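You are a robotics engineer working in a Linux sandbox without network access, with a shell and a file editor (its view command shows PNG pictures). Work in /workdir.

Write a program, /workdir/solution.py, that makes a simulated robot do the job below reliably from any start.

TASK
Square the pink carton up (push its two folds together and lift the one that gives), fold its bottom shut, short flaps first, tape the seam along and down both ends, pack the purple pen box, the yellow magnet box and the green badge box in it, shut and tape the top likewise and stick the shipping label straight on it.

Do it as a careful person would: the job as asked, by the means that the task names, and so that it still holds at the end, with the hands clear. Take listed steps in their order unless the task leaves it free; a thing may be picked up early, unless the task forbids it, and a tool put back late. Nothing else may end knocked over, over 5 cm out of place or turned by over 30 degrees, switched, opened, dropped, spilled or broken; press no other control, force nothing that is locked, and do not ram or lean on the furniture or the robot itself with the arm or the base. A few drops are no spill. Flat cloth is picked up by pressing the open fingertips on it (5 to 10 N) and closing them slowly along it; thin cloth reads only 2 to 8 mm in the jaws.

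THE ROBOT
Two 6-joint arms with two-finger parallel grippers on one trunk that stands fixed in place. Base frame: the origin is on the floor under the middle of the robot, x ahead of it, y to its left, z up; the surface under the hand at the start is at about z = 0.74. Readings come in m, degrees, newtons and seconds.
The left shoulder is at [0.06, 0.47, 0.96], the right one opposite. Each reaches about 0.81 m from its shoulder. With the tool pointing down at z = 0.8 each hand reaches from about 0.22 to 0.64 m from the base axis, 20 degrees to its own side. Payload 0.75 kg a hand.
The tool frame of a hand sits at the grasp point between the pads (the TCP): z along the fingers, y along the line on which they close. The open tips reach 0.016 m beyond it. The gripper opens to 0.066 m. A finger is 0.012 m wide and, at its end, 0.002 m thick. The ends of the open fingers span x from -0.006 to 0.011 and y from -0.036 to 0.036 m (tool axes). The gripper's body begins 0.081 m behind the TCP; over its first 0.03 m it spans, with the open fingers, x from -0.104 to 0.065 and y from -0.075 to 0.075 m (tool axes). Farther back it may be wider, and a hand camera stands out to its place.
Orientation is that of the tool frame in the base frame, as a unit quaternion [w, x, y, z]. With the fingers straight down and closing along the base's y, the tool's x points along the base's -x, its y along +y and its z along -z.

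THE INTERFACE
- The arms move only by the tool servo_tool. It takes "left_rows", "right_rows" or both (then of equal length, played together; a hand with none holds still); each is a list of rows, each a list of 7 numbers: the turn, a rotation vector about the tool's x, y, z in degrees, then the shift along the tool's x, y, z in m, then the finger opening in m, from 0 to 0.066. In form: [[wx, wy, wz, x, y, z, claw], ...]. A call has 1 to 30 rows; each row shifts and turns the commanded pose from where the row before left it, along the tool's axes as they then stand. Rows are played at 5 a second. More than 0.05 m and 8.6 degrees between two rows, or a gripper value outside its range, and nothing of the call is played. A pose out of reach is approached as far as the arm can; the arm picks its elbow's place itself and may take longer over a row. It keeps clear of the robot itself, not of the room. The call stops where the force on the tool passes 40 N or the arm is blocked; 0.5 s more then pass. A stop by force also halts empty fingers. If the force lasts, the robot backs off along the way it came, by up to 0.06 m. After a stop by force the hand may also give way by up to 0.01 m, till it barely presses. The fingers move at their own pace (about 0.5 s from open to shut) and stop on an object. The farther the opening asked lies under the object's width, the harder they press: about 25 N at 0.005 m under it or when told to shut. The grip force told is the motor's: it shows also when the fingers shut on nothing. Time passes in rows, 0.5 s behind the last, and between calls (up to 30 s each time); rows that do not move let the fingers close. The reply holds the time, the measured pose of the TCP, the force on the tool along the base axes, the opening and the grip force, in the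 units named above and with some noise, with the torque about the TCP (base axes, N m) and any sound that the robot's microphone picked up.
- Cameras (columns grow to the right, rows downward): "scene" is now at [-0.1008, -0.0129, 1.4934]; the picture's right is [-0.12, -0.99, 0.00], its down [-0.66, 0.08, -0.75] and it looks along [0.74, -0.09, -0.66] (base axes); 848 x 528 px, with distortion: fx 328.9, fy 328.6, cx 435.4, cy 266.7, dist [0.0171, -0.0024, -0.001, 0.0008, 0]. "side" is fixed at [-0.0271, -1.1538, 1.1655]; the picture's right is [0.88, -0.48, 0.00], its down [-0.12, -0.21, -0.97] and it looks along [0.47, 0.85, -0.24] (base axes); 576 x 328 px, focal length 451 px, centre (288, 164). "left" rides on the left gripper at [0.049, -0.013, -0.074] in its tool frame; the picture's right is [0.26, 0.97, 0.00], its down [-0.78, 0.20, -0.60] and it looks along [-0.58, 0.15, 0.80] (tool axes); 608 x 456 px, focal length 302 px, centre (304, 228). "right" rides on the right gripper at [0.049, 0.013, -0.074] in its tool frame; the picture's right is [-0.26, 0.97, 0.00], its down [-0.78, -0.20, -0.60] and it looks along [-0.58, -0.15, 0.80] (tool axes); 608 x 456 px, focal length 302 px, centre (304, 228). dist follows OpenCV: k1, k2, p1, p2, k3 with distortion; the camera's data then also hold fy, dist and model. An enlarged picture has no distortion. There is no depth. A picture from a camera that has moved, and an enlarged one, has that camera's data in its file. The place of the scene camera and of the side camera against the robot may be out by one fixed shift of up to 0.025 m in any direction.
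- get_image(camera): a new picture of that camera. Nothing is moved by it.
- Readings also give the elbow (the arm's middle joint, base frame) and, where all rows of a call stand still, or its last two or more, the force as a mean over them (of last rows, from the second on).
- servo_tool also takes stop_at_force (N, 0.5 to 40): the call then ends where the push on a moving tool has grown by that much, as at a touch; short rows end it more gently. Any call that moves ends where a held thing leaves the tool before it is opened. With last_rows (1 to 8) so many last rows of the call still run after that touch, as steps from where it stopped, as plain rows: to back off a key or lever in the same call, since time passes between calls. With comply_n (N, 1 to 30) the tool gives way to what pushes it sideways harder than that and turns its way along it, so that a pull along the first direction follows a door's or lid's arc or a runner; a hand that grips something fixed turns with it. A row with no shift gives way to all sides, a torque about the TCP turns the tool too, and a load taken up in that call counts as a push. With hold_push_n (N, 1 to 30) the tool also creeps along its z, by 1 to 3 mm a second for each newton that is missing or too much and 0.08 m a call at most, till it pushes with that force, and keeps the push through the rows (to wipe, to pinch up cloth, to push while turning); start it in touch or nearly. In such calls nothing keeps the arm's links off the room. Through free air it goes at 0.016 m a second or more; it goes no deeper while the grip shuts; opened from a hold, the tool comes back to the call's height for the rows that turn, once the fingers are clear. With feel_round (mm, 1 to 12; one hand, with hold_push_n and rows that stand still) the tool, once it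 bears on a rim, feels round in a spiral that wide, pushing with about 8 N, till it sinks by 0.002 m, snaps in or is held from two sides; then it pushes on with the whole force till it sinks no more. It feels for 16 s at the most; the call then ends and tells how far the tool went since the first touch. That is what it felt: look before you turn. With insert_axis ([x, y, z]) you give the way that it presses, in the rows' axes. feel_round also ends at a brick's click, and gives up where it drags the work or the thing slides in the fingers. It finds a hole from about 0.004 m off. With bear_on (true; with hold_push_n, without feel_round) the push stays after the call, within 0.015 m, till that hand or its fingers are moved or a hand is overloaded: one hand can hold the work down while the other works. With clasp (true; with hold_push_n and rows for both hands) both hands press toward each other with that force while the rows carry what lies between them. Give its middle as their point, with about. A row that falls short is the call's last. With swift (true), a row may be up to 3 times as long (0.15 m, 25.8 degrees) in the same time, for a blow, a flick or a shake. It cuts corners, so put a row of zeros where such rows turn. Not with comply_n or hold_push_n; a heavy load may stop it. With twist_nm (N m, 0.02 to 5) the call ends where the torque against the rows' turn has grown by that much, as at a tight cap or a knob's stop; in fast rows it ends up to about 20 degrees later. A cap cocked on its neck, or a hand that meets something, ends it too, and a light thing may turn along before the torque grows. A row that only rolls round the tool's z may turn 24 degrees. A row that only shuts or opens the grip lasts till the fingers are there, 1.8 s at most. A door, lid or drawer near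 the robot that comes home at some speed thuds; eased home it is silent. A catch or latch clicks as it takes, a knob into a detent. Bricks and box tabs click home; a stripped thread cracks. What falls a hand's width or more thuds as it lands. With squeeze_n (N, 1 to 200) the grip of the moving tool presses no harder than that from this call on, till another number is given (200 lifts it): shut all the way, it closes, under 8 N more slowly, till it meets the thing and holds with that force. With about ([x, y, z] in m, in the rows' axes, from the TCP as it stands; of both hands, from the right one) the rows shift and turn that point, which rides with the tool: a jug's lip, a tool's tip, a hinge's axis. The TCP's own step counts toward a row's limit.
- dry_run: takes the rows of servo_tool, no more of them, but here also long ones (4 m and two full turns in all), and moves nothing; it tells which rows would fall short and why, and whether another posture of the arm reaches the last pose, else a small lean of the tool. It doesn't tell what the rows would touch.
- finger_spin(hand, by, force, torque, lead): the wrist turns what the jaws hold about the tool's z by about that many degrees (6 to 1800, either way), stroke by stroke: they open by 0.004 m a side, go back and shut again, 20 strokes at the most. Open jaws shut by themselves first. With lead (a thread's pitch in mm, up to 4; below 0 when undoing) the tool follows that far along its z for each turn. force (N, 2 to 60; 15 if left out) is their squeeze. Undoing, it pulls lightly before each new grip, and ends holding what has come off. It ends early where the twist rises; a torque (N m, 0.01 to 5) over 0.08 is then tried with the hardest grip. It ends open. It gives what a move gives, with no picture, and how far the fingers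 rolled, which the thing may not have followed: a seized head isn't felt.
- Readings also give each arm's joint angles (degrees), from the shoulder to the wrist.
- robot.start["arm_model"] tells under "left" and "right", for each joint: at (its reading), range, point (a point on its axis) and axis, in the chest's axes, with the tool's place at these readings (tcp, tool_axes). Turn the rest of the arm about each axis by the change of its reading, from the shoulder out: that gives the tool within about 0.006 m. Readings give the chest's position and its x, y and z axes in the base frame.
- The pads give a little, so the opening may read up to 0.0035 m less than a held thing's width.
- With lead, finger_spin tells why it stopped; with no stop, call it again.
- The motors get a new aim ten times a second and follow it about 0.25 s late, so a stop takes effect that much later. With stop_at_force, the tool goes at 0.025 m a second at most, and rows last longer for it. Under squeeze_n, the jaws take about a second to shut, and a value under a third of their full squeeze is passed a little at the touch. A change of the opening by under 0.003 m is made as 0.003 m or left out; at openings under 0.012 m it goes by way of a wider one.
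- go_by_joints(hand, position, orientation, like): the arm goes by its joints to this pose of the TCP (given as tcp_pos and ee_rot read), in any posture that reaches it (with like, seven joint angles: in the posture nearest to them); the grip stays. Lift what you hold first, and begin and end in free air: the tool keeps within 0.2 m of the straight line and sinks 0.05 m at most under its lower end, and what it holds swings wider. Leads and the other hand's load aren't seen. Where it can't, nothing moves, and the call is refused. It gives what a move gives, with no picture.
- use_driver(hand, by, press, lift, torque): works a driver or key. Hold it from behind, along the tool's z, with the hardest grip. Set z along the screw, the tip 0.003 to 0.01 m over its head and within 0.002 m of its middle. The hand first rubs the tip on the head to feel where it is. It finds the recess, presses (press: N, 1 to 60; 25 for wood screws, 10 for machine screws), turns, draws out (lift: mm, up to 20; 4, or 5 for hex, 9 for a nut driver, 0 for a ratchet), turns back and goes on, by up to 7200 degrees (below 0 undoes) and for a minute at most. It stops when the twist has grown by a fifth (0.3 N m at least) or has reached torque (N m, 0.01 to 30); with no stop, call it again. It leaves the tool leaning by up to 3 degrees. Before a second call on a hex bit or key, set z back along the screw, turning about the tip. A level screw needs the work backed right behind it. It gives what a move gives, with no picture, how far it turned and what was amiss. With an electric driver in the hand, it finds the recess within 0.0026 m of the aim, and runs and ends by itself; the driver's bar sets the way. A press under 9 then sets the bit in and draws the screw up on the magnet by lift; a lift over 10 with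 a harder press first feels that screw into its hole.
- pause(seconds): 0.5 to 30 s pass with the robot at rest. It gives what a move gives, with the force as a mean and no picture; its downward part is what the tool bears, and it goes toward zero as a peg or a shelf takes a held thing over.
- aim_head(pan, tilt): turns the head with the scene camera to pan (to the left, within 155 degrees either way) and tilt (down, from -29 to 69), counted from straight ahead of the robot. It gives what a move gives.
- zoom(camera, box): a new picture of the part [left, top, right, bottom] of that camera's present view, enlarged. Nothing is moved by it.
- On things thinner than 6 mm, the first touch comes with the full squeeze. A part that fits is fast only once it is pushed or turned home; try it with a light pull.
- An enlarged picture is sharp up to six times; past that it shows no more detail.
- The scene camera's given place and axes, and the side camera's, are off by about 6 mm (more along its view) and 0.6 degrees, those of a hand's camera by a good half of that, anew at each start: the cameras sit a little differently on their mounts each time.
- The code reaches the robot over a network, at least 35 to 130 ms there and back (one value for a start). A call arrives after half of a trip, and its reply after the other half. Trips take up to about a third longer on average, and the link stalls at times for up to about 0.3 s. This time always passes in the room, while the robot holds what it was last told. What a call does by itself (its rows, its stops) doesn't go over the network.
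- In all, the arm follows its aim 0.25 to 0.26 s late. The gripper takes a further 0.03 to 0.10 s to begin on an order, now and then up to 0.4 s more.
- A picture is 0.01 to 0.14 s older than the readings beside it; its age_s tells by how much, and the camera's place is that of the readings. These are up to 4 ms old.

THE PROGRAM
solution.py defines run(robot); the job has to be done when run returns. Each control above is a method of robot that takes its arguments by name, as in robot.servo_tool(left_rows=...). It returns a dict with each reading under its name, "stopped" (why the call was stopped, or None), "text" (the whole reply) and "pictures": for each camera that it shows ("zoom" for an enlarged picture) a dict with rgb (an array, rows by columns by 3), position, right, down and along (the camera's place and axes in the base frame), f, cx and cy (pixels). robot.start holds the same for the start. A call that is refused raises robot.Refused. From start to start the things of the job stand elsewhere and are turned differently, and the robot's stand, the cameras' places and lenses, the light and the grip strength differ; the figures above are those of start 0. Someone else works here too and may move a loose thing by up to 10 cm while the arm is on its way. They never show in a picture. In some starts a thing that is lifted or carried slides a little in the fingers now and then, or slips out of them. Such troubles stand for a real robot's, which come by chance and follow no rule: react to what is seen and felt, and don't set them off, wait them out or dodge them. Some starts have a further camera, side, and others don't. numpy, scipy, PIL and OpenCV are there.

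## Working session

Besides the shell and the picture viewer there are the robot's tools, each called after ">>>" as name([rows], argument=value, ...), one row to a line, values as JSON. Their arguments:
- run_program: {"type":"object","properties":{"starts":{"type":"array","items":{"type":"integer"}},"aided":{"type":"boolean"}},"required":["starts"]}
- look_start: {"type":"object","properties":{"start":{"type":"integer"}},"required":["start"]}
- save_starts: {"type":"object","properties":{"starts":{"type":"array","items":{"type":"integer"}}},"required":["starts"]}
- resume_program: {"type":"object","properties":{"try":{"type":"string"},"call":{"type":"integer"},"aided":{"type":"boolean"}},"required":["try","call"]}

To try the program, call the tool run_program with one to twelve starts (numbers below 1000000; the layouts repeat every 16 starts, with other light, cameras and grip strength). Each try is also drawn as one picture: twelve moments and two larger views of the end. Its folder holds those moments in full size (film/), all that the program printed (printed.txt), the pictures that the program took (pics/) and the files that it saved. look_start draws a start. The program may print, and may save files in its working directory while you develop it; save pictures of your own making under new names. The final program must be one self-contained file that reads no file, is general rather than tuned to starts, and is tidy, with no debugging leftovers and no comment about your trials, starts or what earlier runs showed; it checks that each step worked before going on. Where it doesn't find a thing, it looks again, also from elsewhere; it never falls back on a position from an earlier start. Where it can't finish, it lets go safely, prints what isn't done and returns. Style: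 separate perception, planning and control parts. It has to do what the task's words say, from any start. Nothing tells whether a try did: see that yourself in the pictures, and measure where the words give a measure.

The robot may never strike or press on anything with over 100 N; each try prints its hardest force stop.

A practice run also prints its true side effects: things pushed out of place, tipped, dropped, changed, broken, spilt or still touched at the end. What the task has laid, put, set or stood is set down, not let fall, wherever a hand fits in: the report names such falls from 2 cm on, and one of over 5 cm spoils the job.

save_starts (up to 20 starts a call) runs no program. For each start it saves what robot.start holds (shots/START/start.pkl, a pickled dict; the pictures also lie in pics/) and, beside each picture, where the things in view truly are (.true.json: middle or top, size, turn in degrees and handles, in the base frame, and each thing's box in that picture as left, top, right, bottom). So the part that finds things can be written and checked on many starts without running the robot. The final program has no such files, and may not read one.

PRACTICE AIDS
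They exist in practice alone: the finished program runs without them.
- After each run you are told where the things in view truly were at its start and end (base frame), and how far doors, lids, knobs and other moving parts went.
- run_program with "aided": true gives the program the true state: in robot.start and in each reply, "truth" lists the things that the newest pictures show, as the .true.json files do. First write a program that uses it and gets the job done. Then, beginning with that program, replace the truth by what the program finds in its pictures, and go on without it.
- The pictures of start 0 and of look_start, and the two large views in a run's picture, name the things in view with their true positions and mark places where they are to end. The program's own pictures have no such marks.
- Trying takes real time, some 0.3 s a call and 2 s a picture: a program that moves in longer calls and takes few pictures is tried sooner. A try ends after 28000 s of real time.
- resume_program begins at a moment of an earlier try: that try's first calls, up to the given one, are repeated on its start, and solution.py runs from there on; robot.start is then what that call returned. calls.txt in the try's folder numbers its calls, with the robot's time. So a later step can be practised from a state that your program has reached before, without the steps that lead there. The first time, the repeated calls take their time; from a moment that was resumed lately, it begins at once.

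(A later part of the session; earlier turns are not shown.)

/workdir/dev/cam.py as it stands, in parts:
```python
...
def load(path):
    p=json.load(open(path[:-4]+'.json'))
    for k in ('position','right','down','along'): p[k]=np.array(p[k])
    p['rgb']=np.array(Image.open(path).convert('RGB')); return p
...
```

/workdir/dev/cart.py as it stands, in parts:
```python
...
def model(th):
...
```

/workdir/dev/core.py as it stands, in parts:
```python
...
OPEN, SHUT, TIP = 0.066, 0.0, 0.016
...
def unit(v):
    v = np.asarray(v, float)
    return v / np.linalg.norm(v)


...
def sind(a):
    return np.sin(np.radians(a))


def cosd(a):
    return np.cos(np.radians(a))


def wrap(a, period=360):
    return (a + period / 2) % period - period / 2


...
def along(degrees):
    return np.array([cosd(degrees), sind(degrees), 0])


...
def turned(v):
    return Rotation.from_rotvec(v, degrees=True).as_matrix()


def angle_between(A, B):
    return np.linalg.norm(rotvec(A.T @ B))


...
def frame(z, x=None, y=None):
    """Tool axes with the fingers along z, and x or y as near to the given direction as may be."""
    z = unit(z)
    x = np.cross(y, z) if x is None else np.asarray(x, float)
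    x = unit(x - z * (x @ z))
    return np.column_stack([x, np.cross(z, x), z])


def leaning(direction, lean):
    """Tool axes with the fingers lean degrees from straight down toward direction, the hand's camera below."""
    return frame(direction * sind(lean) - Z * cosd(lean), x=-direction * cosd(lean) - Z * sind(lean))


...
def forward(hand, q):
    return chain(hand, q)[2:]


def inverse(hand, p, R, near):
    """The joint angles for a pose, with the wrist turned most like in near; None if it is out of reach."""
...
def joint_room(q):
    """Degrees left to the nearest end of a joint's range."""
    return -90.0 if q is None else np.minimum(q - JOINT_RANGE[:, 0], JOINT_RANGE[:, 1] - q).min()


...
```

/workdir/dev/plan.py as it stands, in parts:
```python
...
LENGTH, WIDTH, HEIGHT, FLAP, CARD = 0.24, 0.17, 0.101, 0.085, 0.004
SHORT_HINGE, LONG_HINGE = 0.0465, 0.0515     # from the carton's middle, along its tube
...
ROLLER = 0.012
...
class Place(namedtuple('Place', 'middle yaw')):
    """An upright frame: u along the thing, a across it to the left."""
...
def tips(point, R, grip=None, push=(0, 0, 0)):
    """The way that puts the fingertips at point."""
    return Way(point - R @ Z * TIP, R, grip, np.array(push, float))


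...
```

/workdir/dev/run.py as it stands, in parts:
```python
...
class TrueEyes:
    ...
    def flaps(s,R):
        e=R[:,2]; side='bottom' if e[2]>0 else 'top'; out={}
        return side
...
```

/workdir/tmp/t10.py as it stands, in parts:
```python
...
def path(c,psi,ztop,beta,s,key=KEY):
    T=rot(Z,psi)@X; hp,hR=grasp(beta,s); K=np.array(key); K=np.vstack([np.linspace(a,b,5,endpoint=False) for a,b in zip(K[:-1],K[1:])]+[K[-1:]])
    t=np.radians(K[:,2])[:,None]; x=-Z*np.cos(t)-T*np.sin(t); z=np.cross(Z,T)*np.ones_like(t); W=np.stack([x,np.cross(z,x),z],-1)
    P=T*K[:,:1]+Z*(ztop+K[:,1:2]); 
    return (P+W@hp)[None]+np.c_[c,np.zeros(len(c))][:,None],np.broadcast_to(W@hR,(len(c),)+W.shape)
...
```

View /workdir/tmp/s.png

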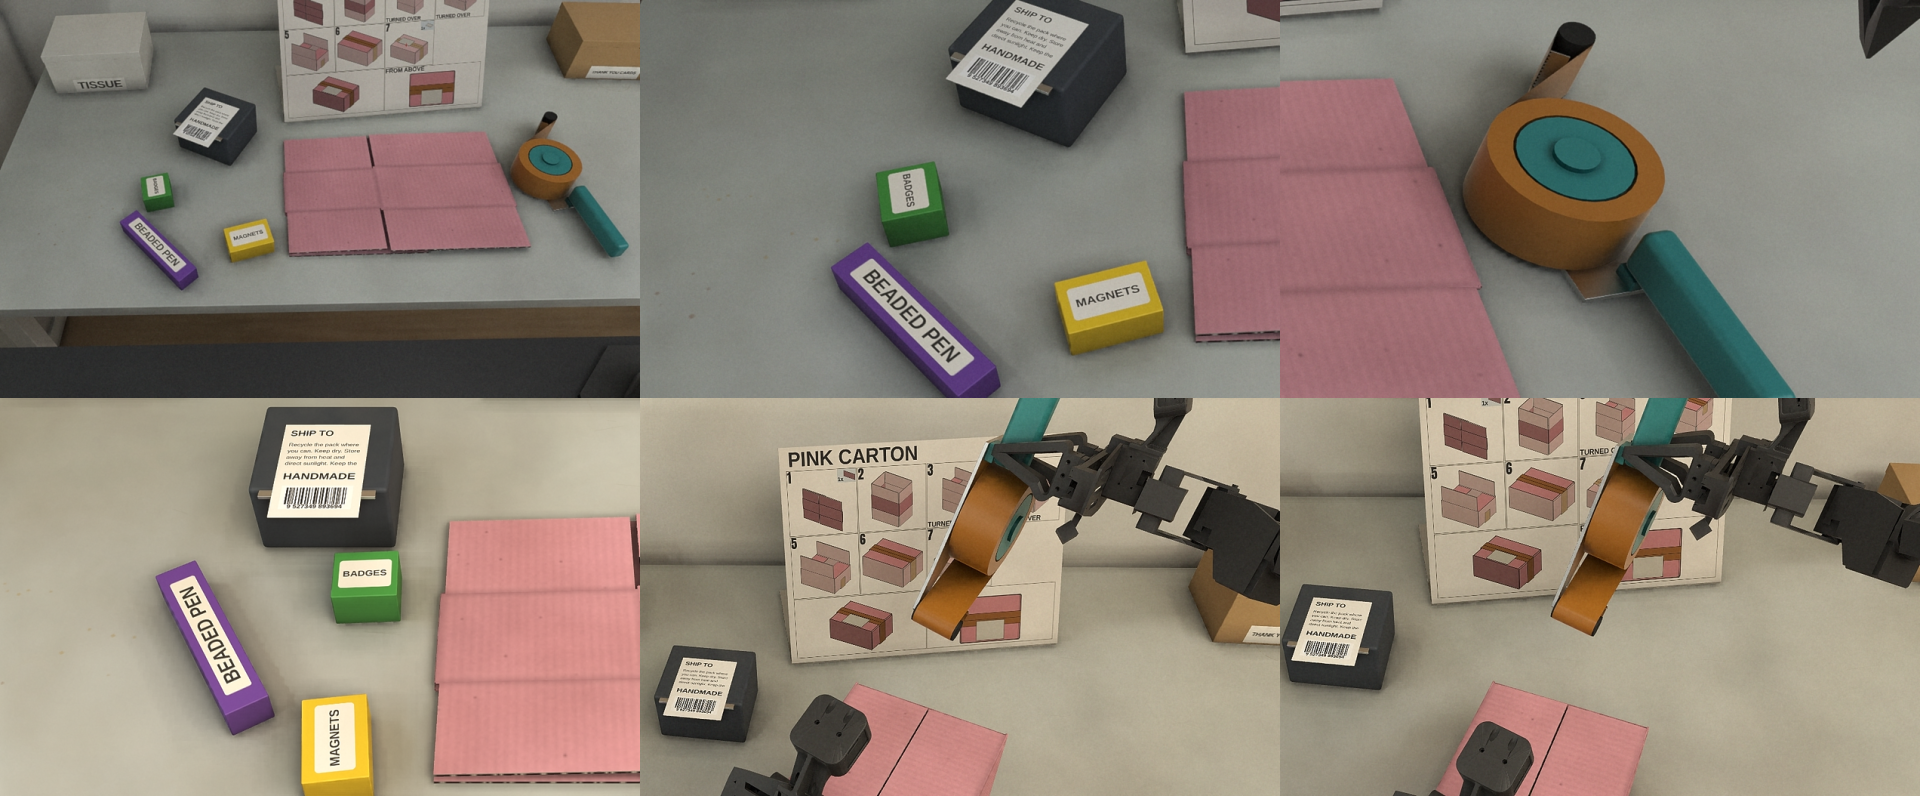

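```bash
cd /workdir; cat dev/geo.py | sed -n 1,40p; cat > dev/vision.py <<'E'
from plan import *

from scipy.optimize import least_squares

# -------------------------------------------------------------- perception

COLOURS = {'pink': (350, 21, 0.17), 'purple': (269, 24, 0.22), 'yellow': (48, 9, 0.3), 'green': (116, 30, 0.22),
           'orange': (28, 10, 0.35), 'teal': (182, 18, 0.25)}    # hue, its spread, least saturation


class View:
    """A picture with its colours balanced, and the camera that took it."""

    def __init__(self, picture, white, correction=np.zeros(6)):
        self.position = picture['position'] + correction[:3]
        self.axes = turned(correction[3:]) @ np.array([picture['right'], picture['down'], picture['along']])
        self.f, self.centre = picture['f'], np.array([picture['cx'], picture['cy']])
        self.rgb = cv2.GaussianBlur(picture['rgb'].astype(np.float32), (0, 0), 1.0) / np.float32(white)
        hue, saturation, self.value = cv2.split(cv2.cvtColor(self.rgb, cv2.COLOR_RGB2HSV))
        self.masks = {name: (np.abs(wrap(hue - middle)) < spread) & (saturation > least) & (saturation * self.value > 0.06)
                      for name, (middle, spread, least) in COLOURS.items()}
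        coloured = np.any(list(self.masks.values()), axis=0)
        self.dark = (self.value < 0.45) & ~coloured
        self.plain = ~coloured & ~self.dark

    def project(self, points):
        local = (np.asarray(points) - self.position) @ self.axes.T
        return self.centre + self.f * local[..., :2] / np.maximum(local[..., 2:], 0.02)

    def on_level(self, pixels, z):
        """Where the pixels' rays meet the height z."""
        rays = np.c_[(np.asarray(pixels) - self.centre) / self.f, np.ones(len(pixels))] @ self.axes
        return self.position + rays * (z - self.position[2]) / np.minimum(rays[:, 2:], -1e-3)

    def pixel_size(self, point):
        return (point - self.position) @ self.axes[2] / self.f

    def cover(self, solids):
        """The pixels that convex solids take up."""
        canvas = np.zeros(self.value.shape, np.uint8)
        for points in solids:
            cv2.fillConvexPoly(canvas, cv2.convexHull(np.int32(self.project(points) * 16)), 1, shift=4)
        return canvas

    def layer(self, colour):
        """Where a colour is seen, and where it would be seen: nothing dark or of another colour is in the way."""
        return self.masks[colour], self.masks[colour] | self.plain


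def blobs(mask, least=30):
    """The outlines of a mask's parts, the largest first."""
    outlines = cv2.findContours(np.uint8(mask), cv2.RETR_EXTERNAL, cv2.CHAIN_APPROX_NONE)[0]
    return sorted((o[:, 0] for o in outlines if cv2.contourArea(o) > least), key=cv2.contourArea, reverse=True)


def filled_in(outline, shape):
    return cv2.fillConvexPoly(np.zeros(shape, np.uint8), cv2.convexHull(outline), 1) > 0


def rectangle(points):
    """The smallest rectangle round points on one level, with u along its longer side, and its sides."""
    middle, sides, angle = cv2.minAreaRect(np.float32(points[:, :2]))
    return Place(np.r_[middle, points[0, 2]], wrap(angle + 90 * (sides[1] > sides[0]), 180)), sorted(sides, reverse=True)


def fit(view, layers, model, guess, spread, grains):
    """Make the outlines of model(values), a list of solids for each layer, match the picture, from coarse to fine.

    Gives the values, and the share of the model's visible area that does not match.
    """
    guess, spread = np.array(guess, float), np.array(spread, float)
    corners = np.vstack(sum(model(guess), []))
    size, pixels = view.pixel_size(corners.mean(0)), view.project(corners)
    low = np.maximum(pixels.min(0) - 4 * grains[0] / size, 0).astype(int)
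    high = np.maximum(pixels.max(0) + 4 * grains[0] / size, low + 1).astype(int)
    window = np.s_[low[1]:high[1], low[0]:high[0]]
    seen, known = (np.float32([layer[k][window] for layer in layers]) for k in (0, 1))
    if min(seen.shape[1:]) * size < 2 * grains[0]:
        return guess, 1.0

    def drawn(x):
        return np.float32([view.cover(solids)[window] for solids in model(guess + x * spread)]) * known

    def residuals(x, grain):
        scale = min(1, size / grain)
        small = [cv2.GaussianBlur(cv2.resize(image, None, fx=scale, fy=scale, interpolation=cv2.INTER_AREA), (0, 0), 1)
                 for image in drawn(x) - seen]
        return np.r_[np.ravel(small) * (grain / 0.002) ** 1.5, x]

    x = np.zeros(len(guess))
    reach = [np.abs(view.project(np.vstack(sum(model(guess + step), []))) - pixels).max() * size for step in np.diag(spread / 10)]
    for grain in grains:
        steps = np.diag(np.minimum(0.05 * grain / np.maximum(reach, 1e-6), 1))
        now = residuals(x, grain)
        for _ in range(8):
            slopes = np.array([(residuals(x + step, grain) - residuals(x - step, grain)) / (2 * step.sum()) for step in steps])
            change = -np.linalg.solve(slopes @ slopes.T, slopes @ now)
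            trials = [(x + change * share, residuals(x + change * share, grain)) for share in (0.4, 1, 2)]
            best, after = min(trials, key=lambda trial: trial[1] @ trial[1])
            if after @ after > 0.998 * (now @ now):
                break
            x, now = best, after
    model_area = drawn(x)
    return guess + x * spread, np.abs(model_area - seen).sum() / max(model_area.sum(), 1)


# the things' shapes as lists of convex solids

def block(middle, axes, size):
    return np.array([middle + axes @ (np.array([x, y, z]) * size / 2) for x in (-1, 1) for y in (-1, 1) for z in (-1, 1)])


def drum(middle, axes, radius, length):
    return np.array([middle + axes @ (along(angle) * radius + Z * z) for angle in range(0, 360, 15) for z in (-length / 2, length / 2)])


def carton_faces(eye, middle, u, v, shear, flaps, others):
    """The faces that a tube turns to the eye: its flaps at one end stand at the given angles, the others all alike."""
    across, axis, faces = u * cosd(shear) + v * sind(shear), np.cross(u, v), []
    normal = np.cross(across, axis)
    walls = {'left': (across * WIDTH, v, u, LENGTH, LONG_HINGE), 'right': (-across * WIDTH, -v, u, LENGTH, LONG_HINGE),
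             'far': (u * LENGTH, normal, across, WIDTH, SHORT_HINGE), 'near': (-u * LENGTH, -normal, across, WIDTH, SHORT_HINGE)}

    def face(start, way, out, edge):
        start = start + out * np.sign((eye - start) @ out) * CARD / 2
        faces.append(np.array([start - edge, start + edge, start + edge + way, start - edge + way]))

    for name, (offset, out, side, length, hinge) in walls.items():
        centre = middle + (offset + out * CARD) / 2
        face(centre - axis * hinge, axis * 2 * hinge, out, side * length / 2)
        for end, angle in ((axis, flaps.get(name, 0)), (-axis, others)):
            face(centre + end * hinge, (end * cosd(angle) - out * sind(angle)) * FLAP, out * cosd(angle) + end * sind(angle), side * (length / 2 - 0.002))
    return faces


def gun_solids(roller, axes):
    """The orange parts, roll and tape, and the teal ones, hub and handle."""
    roll = roller + axes @ [-0.107, 0.0615, 0]
    web = np.vstack([drum(roller, axes, ROLLER, 0.048), block(roll + axes @ [-0.009, -0.051, 0], axes, np.array([0, 0, 0.048]))])
    return [[drum(roll, axes, 0.054, 0.048), web],
            [drum(roll, axes, 0.036, 0.05), block(roller + axes @ [-0.235, 0.033, 0], axes, np.array([0.12, 0.024, 0.036]))]]


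# finding things in a view

def find_fingertips(view, tip, R):
    """The pixel of the shut fingers' point."""
    start, end = view.project([tip - R @ Z * 0.03, tip])
    way, size = unit(end - start), view.pixel_size(tip)
    hand = blobs(cv2.morphologyEx(np.uint8(view.dark), cv2.MORPH_OPEN, np.ones((5, 5))))
    if not hand:
        return None
    outline = hand[0][np.linalg.norm(hand[0] - end, axis=1) * size < 0.06]
    if not len(outline):
        return None
    ahead = outline @ way * size
    point = outline[ahead > ahead.max() - 0.003]
    return point.mean(0) + way * 0.001 / size if np.ptp(point, axis=0).max() * size < 0.014 else None


def camera_correction(sightings):
    """The shift and the turn of the camera that bring fingertips, as read, onto their pixels; and what each is still off."""
    def misses(correction):
        result = []
        for view, tip, pixel in sightings:
            local = turned(correction[3:]) @ view.axes @ (tip - view.position - correction[:3])
            result.append(local[:2] - (pixel - view.centre) / view.f * local[2])
        return np.array(result)

    def residuals(correction):
        off = misses(correction).ravel() / 0.004
        return np.r_[off / (1 + off ** 2 / 4) ** 0.25, correction / ([0.015] * 3 + [0.5] * 3)]

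    correction = least_squares(residuals, np.zeros(6), x_scale=[0.01] * 3 + [1] * 3).x
    return correction, np.linalg.norm(misses(correction), axis=1)
E
cat > tmp/t43.py <<'E'
import sys,glob,pickle,time; sys.path.insert(0,'/workdir/dev')
from vision import *
np.set_printoptions(precision=1,suppress=True,linewidth=200)
for s in (1,3,13,14):
    D=[pickle.load(open(f,'rb')) for f in sorted(glob.glob(f'/workdir/runs/099_start{s}/v*.pkl'))]
    t=[d for d in D if d['tag']=='table'][0]['pic']['rgb']; white=np.median(t[330:400,100:800].reshape(-1,3),0)
    S=[];idx=[]
    for k,d in enumerate([d for d in D if d['tag'].startswith('tip')]):
        h=d['tag'][4:]; P,R=d['arms'][h][:2]; v=View(d['pic'],white); tip=P+R@[.002,0,TIP]
        px=find_fingertips(v,tip,R)
        if px is not None and k not in (1,8,14,15): S.append((v,tip,px)); idx.append(h[0]+str(k//2))
    c,m=camera_correction(S); print(s,white,c[:3]*1000,c[3:])
    out=[]
    for (v,tip,px),n in zip(S,idx):
        l=turned(c[3:])@v.axes@(tip-v.position-c[:3]); out.append((n,np.round(((px-v.centre)/v.f*l[2]-l[:2])*1000).astype(int)))
    print('  ',*['%s%s'%o for o in sorted(out,key=lambda o:o[0])])
    pickle.dump((white,c),open(f'/workdir/runs/099_start{s}/cal.pkl','wb'))
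E
python3 tmp/t43.py
```

```text
from kin import *
def boxpts(lo,hi,step=0.012):
    ax=[np.linspace(a,b,max(2,int(np.ceil((b-a)/step))+1)) for a,b in zip(lo,hi)]
    G=np.stack(np.meshgrid(*ax,indexing='ij'),-1).reshape(-1,3)
    return G[(np.isclose(G,lo)|np.isclose(G,hi)).any(1)]
_cache={}
def handparts(h,gap):
    key=(h,round(gap,3))
    if key in _cache: return _cache[key]
    parts={}
    # z, x lo, x hi, inner y, outer y (from the tip's inner face)
    prof=np.array([[0.016,-0.004,0.009,0,0.002],[0,-0.011,0.014,0.002,0.010],[-0.02,-0.02,0.021,0.004,0.020],[-0.036,-0.028,0.027,0.006,0.026],[-0.052,-0.028,0.027,0.008,0.028],[-0.058,-0.021,0.021,0.008,0.028],[-0.072,-0.021,0.021,0.008,0.028]])
    F=[]
    for z in np.linspace(0.016,-0.072,15):
        a=[np.interp(-z,-prof[:,0],prof[:,k]) for k in range(1,5)]
        for s in (-1,1):
            for x in np.linspace(a[0],a[1],4):
                for y in a[2:]: F.append([x,s*(gap/2+y),z])
    F=np.array(F); parts['tip']=F[F[:,2]>-0.001]; parts['finger']=F[F[:,2]<=-0.001]
    parts['rail']=np.vstack([boxpts([-0.022,-0.076,-0.10],[0.022,0.076,-0.072]),boxpts([-0.038,-0.035,-0.10],[0.034,0.035,-0.085])])
    yc=-0.013*SIDE[h]
    parts['cam']=boxpts([0.04,yc-0.013,-0.088],[0.065,yc+0.013,-0.063])
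    D=boxpts([-0.021,-0.022,-0.012],[0.021,0.022,0.012])@rot(Y,30).T+[-0.086,0,-0.111]
    parts['d405']=np.vstack([D,boxpts([-0.075,-0.012,-0.135],[-0.04,0.012,-0.115])])
    parts['motor']=np.vstack([boxpts([-0.042,-0.02,-0.135],[0.02,0.02,-0.10]),boxpts([-0.035,-0.035,-0.215],[0.035,0.035,-0.135],0.02)])
    _cache[key]=parts; return parts
def armpts(h,p,R,gap,near=None):
    out={k:p+v@R.T for k,v in handparts(h,gap).items()}
    q=ik(h,p,R,near)
    if q is not None:
        _,_,e,w=fk(h,q); d=unit(e-w); a=unit(np.cross(d,Z+1e-3)); c=np.cross(d,a)
        ring=np.array([a*np.cos(t)+c*np.sin(t) for t in np.arange(8)*np.pi/4])
        out['forearm']=np.vstack([w+d*s+ring*(0.038 if s<0.11 else 0.025) for s in np.arange(0,0.3,0.025)])
    return out,q
class Box:
    def __init__(s,c,R,size): s.c=np.array(c,float); s.R=R if np.ndim(R) else rot(Z,R); s.h=np.array(size,float)/2
    def dist(s,P):
        d=np.abs((P-s.c)@s.R)-s.h
        return np.linalg.norm(np.maximum(d,0),axis=1)+np.minimum(d.max(1),0)
    def pts(s,step=0.012): return s.c+boxpts(-s.h,s.h,step)@s.R.T
1 [182. 168. 153.] [-6.9  6.9 -5.2] [0.1 0.3 0.2]
   l0[ 3 -3] l1[2 2] l2[-3 -1] l3[-1  2] l5[-1  0] l6[-3  0] r1[0 1] r2[-22  22] r3[ 0 -3] r4[ 1 -2] r5[ 4 -1] r6[ 2 -2]
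3 [120. 117. 110.] [-5.8  1.   9.9] [ 0.2 -0.2 -0.6]
   l0[-4  5] l1[-1 -2] l2[8 1] l3[3 0] l5[2 7] l6[4 7] r2[-24  -3] r3[-1 -5] r4[ 1 -2] r5[-4 -2] r6[0 0]
13 [203. 184. 162.] [ 8.7 -7.3  4.4] [-0.1 -0.4 -0.9]
   l0[-3  4] l1[1 0] l2[4 1] l3[0 0] l5[-1  9] l6[1 9] r1[-2  1] r2[ 0 -3] r3[-1 -1] r4[-1 -4] r5[ 1 -4] r6[ 1 -3]
14 [141. 142. 136.] [  0.6 -11.4  16.3] [-0.1  0.   0.5]
   l0[1 3] l1[0 0] l2[ 1 -5] l3[ 2 -7] l5[-1 -7] l6[-2 -9] r3[1 1] r4[2 9] r5[-6 15] r6[-1 14]
```

```bash
cd /workdir; cat > tmp/t44.py <<'E'
import sys,glob,pickle,time; sys.path.insert(0,'/workdir/dev')
from vision import *
np.set_printoptions(precision=1,suppress=True,linewidth=200)
for s in (1,3,13,14):
    D=[pickle.load(open(f,'rb')) for f in sorted(glob.glob(f'/workdir/runs/099_start{s}/v*.pkl'))]
    white,_=pickle.load(open(f'/workdir/runs/099_start{s}/cal.pkl','rb'))
    S=[]
    for k,d in enumerate([d for d in D if d['tag'].startswith('tip')]):
        h=d['tag'][4:]; P,R,q=d['arms'][h][:3]; v=View(d['pic'],white); tip=P+R@[.002,0,TIP]
        px=find_fingertips(v,tip,R)
        if px is not None and k not in (1,8,14,15) and not (k==5 and s<5): S.append((v,h,q,px,h[0]+str(k//2)))
        if s==1 and k<4: print('   fk-read',(forward(h,q)[0]-P)*1000,angle_between(forward(h,q)[1],R))
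    def miss(c,S):
        o=[]
        for v,h,q,px,n in S:
            P,R=forward(h,q+np.r_[c[6:11] if h=='left' else c[11:16],0]); l=turned(c[3:6])@v.axes@(P+R@[.002,0,TIP]-v.position-c[:3])
            o.append((px-v.centre)/v.f*l[2]-l[:2])
        return np.array(o)
    sig=np.array([.015]*3+[.5]*3+[.7,.7,.7,2,2]*2)
    f=lambda S: least_squares(lambda x:np.r_[miss(x*sig,S).ravel()/.0015,x],np.zeros(16)).x*sig
    c=f(S); print(s,c[:3]*1000,c[3:6],c[6:11],c[11:])
    print('  ',*['%s%s'%(a[4],np.round(m*1000).astype(int)) for a,m in sorted(zip(S,miss(c,S)),key=lambda o:o[0][4])])
    print('   loo',np.array([np.linalg.norm(miss(f(S[:i]+S[i+1:]),S[i:i+1])) for i in range(len(S))])*1000)
E
python3 tmp/t44.py
```

```text
   fk-read [ 0.3 -0.  -0.2] 0.09648200130530336
   fk-read [0.5 0.2 0.2] 0.0867366546937988
   fk-read [0.6 0.2 0. ] 0.15663747656523488
   fk-read [-0.1 -0.  -0.1] 0.15454662910842387
1 [-7.9  9.9  3. ] [0.3 0.1 0.3] [-0.5 -0.1 -0.   0.4  1.1] [-0.5 -0.6  0.3  1.  -0.3]
   l0[ 0 -1] l1[1 1] l2[ 0 -1] l3[1 0] l5[-1  1] l6[-1  0] r1[0 1] r3[-1 -1] r4[1 0] r5[1 0] r6[0 0]
   loo [1.9 2.3 2.7 1.7 1.3 2.8 1.1 2.5 5.4 1.2 0.4]
3 [-4.  -0.8  7.1] [ 0.2 -0.2 -0.4] [ 0.9 -0.2 -0.  -1.9 -2. ] [ 0.4 -0.3 -0.9 -1.5  0.2]
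   l0[0 0] l1[-1  1] l2[ 0 -1] l3[ 2 -1] l5[1 1] l6[0 1] r3[-1 -1] r4[1 0] r5[-1  0] r6[0 1]
   loo [3.5 2.5 2.  3.5 2.9 1.6 1.5 4.9 1.5 1.2]
13 [ 7.2 -9.1 12.6] [ 0.1 -0.2 -0.2] [ 0.4 -0.2  0.4 -1.7 -1.9] [-0.5 -0.2 -0.2  1.4  0.4]
   l0[-1  0] l1[1 1] l2[0 1] l3[ 1 -2] l5[0 1] l6[-1  1] r1[-1  0] r2[ 0 -1] r3[0 0] r4[0 0] r5[0 0] r6[0 0]
   loo [6.9 2.6 2.5 1.9 1.9 4.1 0.6 0.4 1.4 1.3 2.3 0.6]
14 [ 2.1 -9.  21.6] [-0.1 -0.1 -0.7] [-0.5 -0.7  0.   1.6 -0.3] [ 0.9 -0.  -0.3 -3.9 -1.1]
   l0[1 1] l1[-1  1] l2[ 0 -1] l3[1 0] l5[0 0] l6[ 0 -1] r3[ 0 -1] r4[0 1] r5[0 0] r6[0 1]
   loo [2.7 2.4 1.9 2.4 4.8 1.2 0.3 2.8 1.4 1.6]
```

```bash
cd /workdir; cat > tmp/cal_poses.py <<'E'
import sys; sys.path.insert(0,'/workdir/dev')
from plan import *
EYE=np.array([-.11,0,1.49])
# x,y,z,heading,lean,flip
POSES={'left':[(.40,.32,.85,180,20,0),(.33,.12,.85,-130,25,0),(.42,.0,.85,-90,35,0),(.38,.04,.99,-75,75,0),(.43,-.01,.96,-112,85,0),(.30,-.10,.94,-25,88,0),(.46,.2,.92,-10,88,0),(.34,-.06,.93,-50,72,0),
               (.36,.2,.86,90,35,0),(.5,.05,.92,-70,65,0),(.32,.3,.93,-70,80,0),(.36,.0,.86,-110,50,0),(.44,.25,.85,-100,35,1),(.3,.05,1.0,-95,45,0)],
       'right':[(.42,-.38,.86,100,30,0),(.46,-.46,.87,150,20,1),(.40,-.28,.90,-100,35,0),(.42,-.17,.98,108,75,0),(.33,-.2,.98,67,85,0),(.5,-.2,1.05,67,88,1),(.33,-.1,1.0,67,88,1),(.42,-.2,.86,140,25,0),
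               (.34,-.25,.86,70,60,0),(.52,-.3,.87,90,45,0),(.35,-.38,.94,15,88,0),(.42,-.2,.95,67,88,1),(.38,-.15,.86,100,50,0),(.3,-.2,1.02,100,40,0)]}
def way(hand,x,y,z,h,l,flip):
    P=np.array([x,y,z]); d=leaning(along(h),l)[:,2]; best=None
    for sign in (1,-1):
        R=frame(d,x=sign*(P-EYE)); w=tips(P,R,SHUT); q=inverse(hand,w.p,R,np.array([0,0,90,0,60,0]))
        if q is None: continue
        qs=[q,np.r_[q[:3],wrap(q[3]+180),-q[4],wrap(q[5]+180)]]; q=[k for k in qs if (k[4]<0)==bool(flip)][0]
        c=min(joint_room(q),10)+(sign<0)
        if best is None or c>best[0]: best=c,w,q,sign
    return best[1:]
if __name__=='__main__':
    for h in POSES:
        for p in POSES[h]:
            try:
                w,q,sg=way(h,*p); print(h,p,sg,np.round(q),round(joint_room(q)),'ray %.0f'%np.degrees(np.arccos(w.R[:,2]@unit(w.p-EYE))))
            except TypeError: print(h,p,'none')
E
python3 tmp/cal_poses.py
```

```text
left (0.4, 0.32, 0.85, 180, 20, 0) -1 [20. 25. 95.  7. 78. 42.] 45 ray 62
left (0.33, 0.12, 0.85, -130, 25, 0) -1 [40. 25. 98. 29. 60. 52.] 45 ray 59
left (0.42, 0.0, 0.85, -90, 35, 0) -1 [44. 38. 79. 37. 44. 56.] 32 ray 52
left (0.38, 0.04, 0.99, -75, 75, 0) -1 [ 41.  12. 118. 120.  39.  -4.] 55 ray 73
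left (0.43, -0.01, 0.96, -112, 85, 0) -1 [32. 48. 69. 90. 79. 21.] 22 ray 102
left (0.3, -0.1, 0.94, -25, 88, 0) -1 [  85.   43.   86. -109.   66.  -56.] 27 ray 52
left (0.46, 0.2, 0.92, -10, 88, 0) -1 [  51.   26.  132. -136.   71.  -44.] 39 ray 50
left (0.34, -0.06, 0.93, -50, 72, 0) -1 [  68.   26.  108. -143.   30.  -63.] 32 ray 48
left (0.36, 0.2, 0.86, 90, 35, 0) -1 [ 53.  36.  80. -20.  93.  34.] 33 ray 40
left (0.5, 0.05, 0.92, -70, 65, 0) -1 [32. 30. 97. 99. 34.  8.] 40 ray 63
left (0.32, 0.3, 0.93, -70, 80, 0) -1 [ -9.   6. 155.  97.  77. -22.] 23 ray 94
left (0.36, 0.0, 0.86, -110, 50, 0) -1 [41. 36. 87. 62. 54. 36.] 34 ray 70
left (0.44, 0.25, 0.85, -100, 35, 1) -1 [  14.   24.  104. -138.  -58. -149.] 26 ray 69
left (0.3, 0.05, 1.0, -95, 45, 0) -1 [ 47.   5. 105.  46.  47.  61.] 65 ray 65
right (0.42, -0.38, 0.86, 100, 30, 0) -1 [ -2.  16. 111.  33.  64.  27.] 54 ray 71
right (0.46, -0.46, 0.87, 150, 20, 1) -1 [  -3.   28.   87. -171.  -83. -149.] 4 ray 70
right (0.4, -0.28, 0.9, -100, 35, 0) -1 [ 41.  30.  83. -21.  96.  35.] 30 ray 45
right (0.42, -0.17, 0.98, 108, 75, 0) -1 [13. 26. 97. 75. 85. 18.] 41 ray 105
right (0.33, -0.2, 0.98, 67, 85, 0) -1 [ 21.  -1. 152. 128.  66. -21.] 26 ray 89
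right (0.5, -0.2, 1.05, 67, 88, 1) 1 [ 11.  13. 115. -69. -62.  -8.] 43 ray 86
right (0.33, -0.1, 1.0, 67, 88, 1) -1 [ 43.   4. 141. -29. -57. 154.] 21 ray 83
right (0.42, -0.2, 0.86, 140, 25, 0) -1 [26. 32. 84. 23. 76. 44.] 38 ray 67
right (0.34, -0.25, 0.86, 70, 60, 0) -1 [ 12.   9. 149. 108.  51. -17.] 29 ray 74
right (0.52, -0.3, 0.87, 90, 45, 0) -1 [ 2. 32. 91. 51. 66. 23.] 38 ray 77
right (0.35, -0.38, 0.94, 15, 88, 0) -1 [  23.    9.  174. -172.   91.  -42.] 3 ray 64
right (0.42, -0.2, 0.95, 67, 88, 1) -1 [ 15.  18. 135. -56. -72. 155.] 20 ray 88
right (0.38, -0.15, 0.86, 100, 50, 0) -1 [ 24.  23. 113.  67.  54.  21.] 47 ray 75
right (0.3, -0.2, 1.02, 100, 40, 0) -1 [ 27. -10. 116.  42.  67.  57.] 59 ray 75
```

```bash
cd /workdir; wc -l dev/*.py; cat solution.py
```

```text
  108 dev/bot.py
   30 dev/cam.py
   25 dev/cart.py
  273 dev/core.py
   96 dev/geo.py
   22 dev/gunx.py
  433 dev/job.py
   46 dev/kin.py
   38 dev/lab.py
  364 dev/plan.py
   87 dev/run.py
   14 dev/sheet.py
   15 dev/tp.py
  175 dev/vision.py
 1726 total
import sys; sys.path.insert(0,'/workdir/dev'); sys.path.insert(0,'/workdir/tmp')
from run import *
from cal_poses import *
def st(j):
    a=j.arms; e=j.eyes
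    j.home(*HANDS); e.calibrate()
    e.view('table',[0.48,-0.08,0.74],0.36)
    e.view('flat',[0.45,-0.19,0.74],0.2); e.view('boxes',[0.5,0.18,0.74],0.17); e.view('gunlying',[0.52,-0.52,0.76],0.13)
    for k in range(8):
        w={h:way(*POSES[h][k]) for h in HANDS}
        j.enter(**{h:[w[h]] for h in HANDS})
        for h in HANDS: e.view('tip_'+h,a[h].tip,0.085)
    j.home(*HANDS)
def run(robot): go(robot,[st])
```

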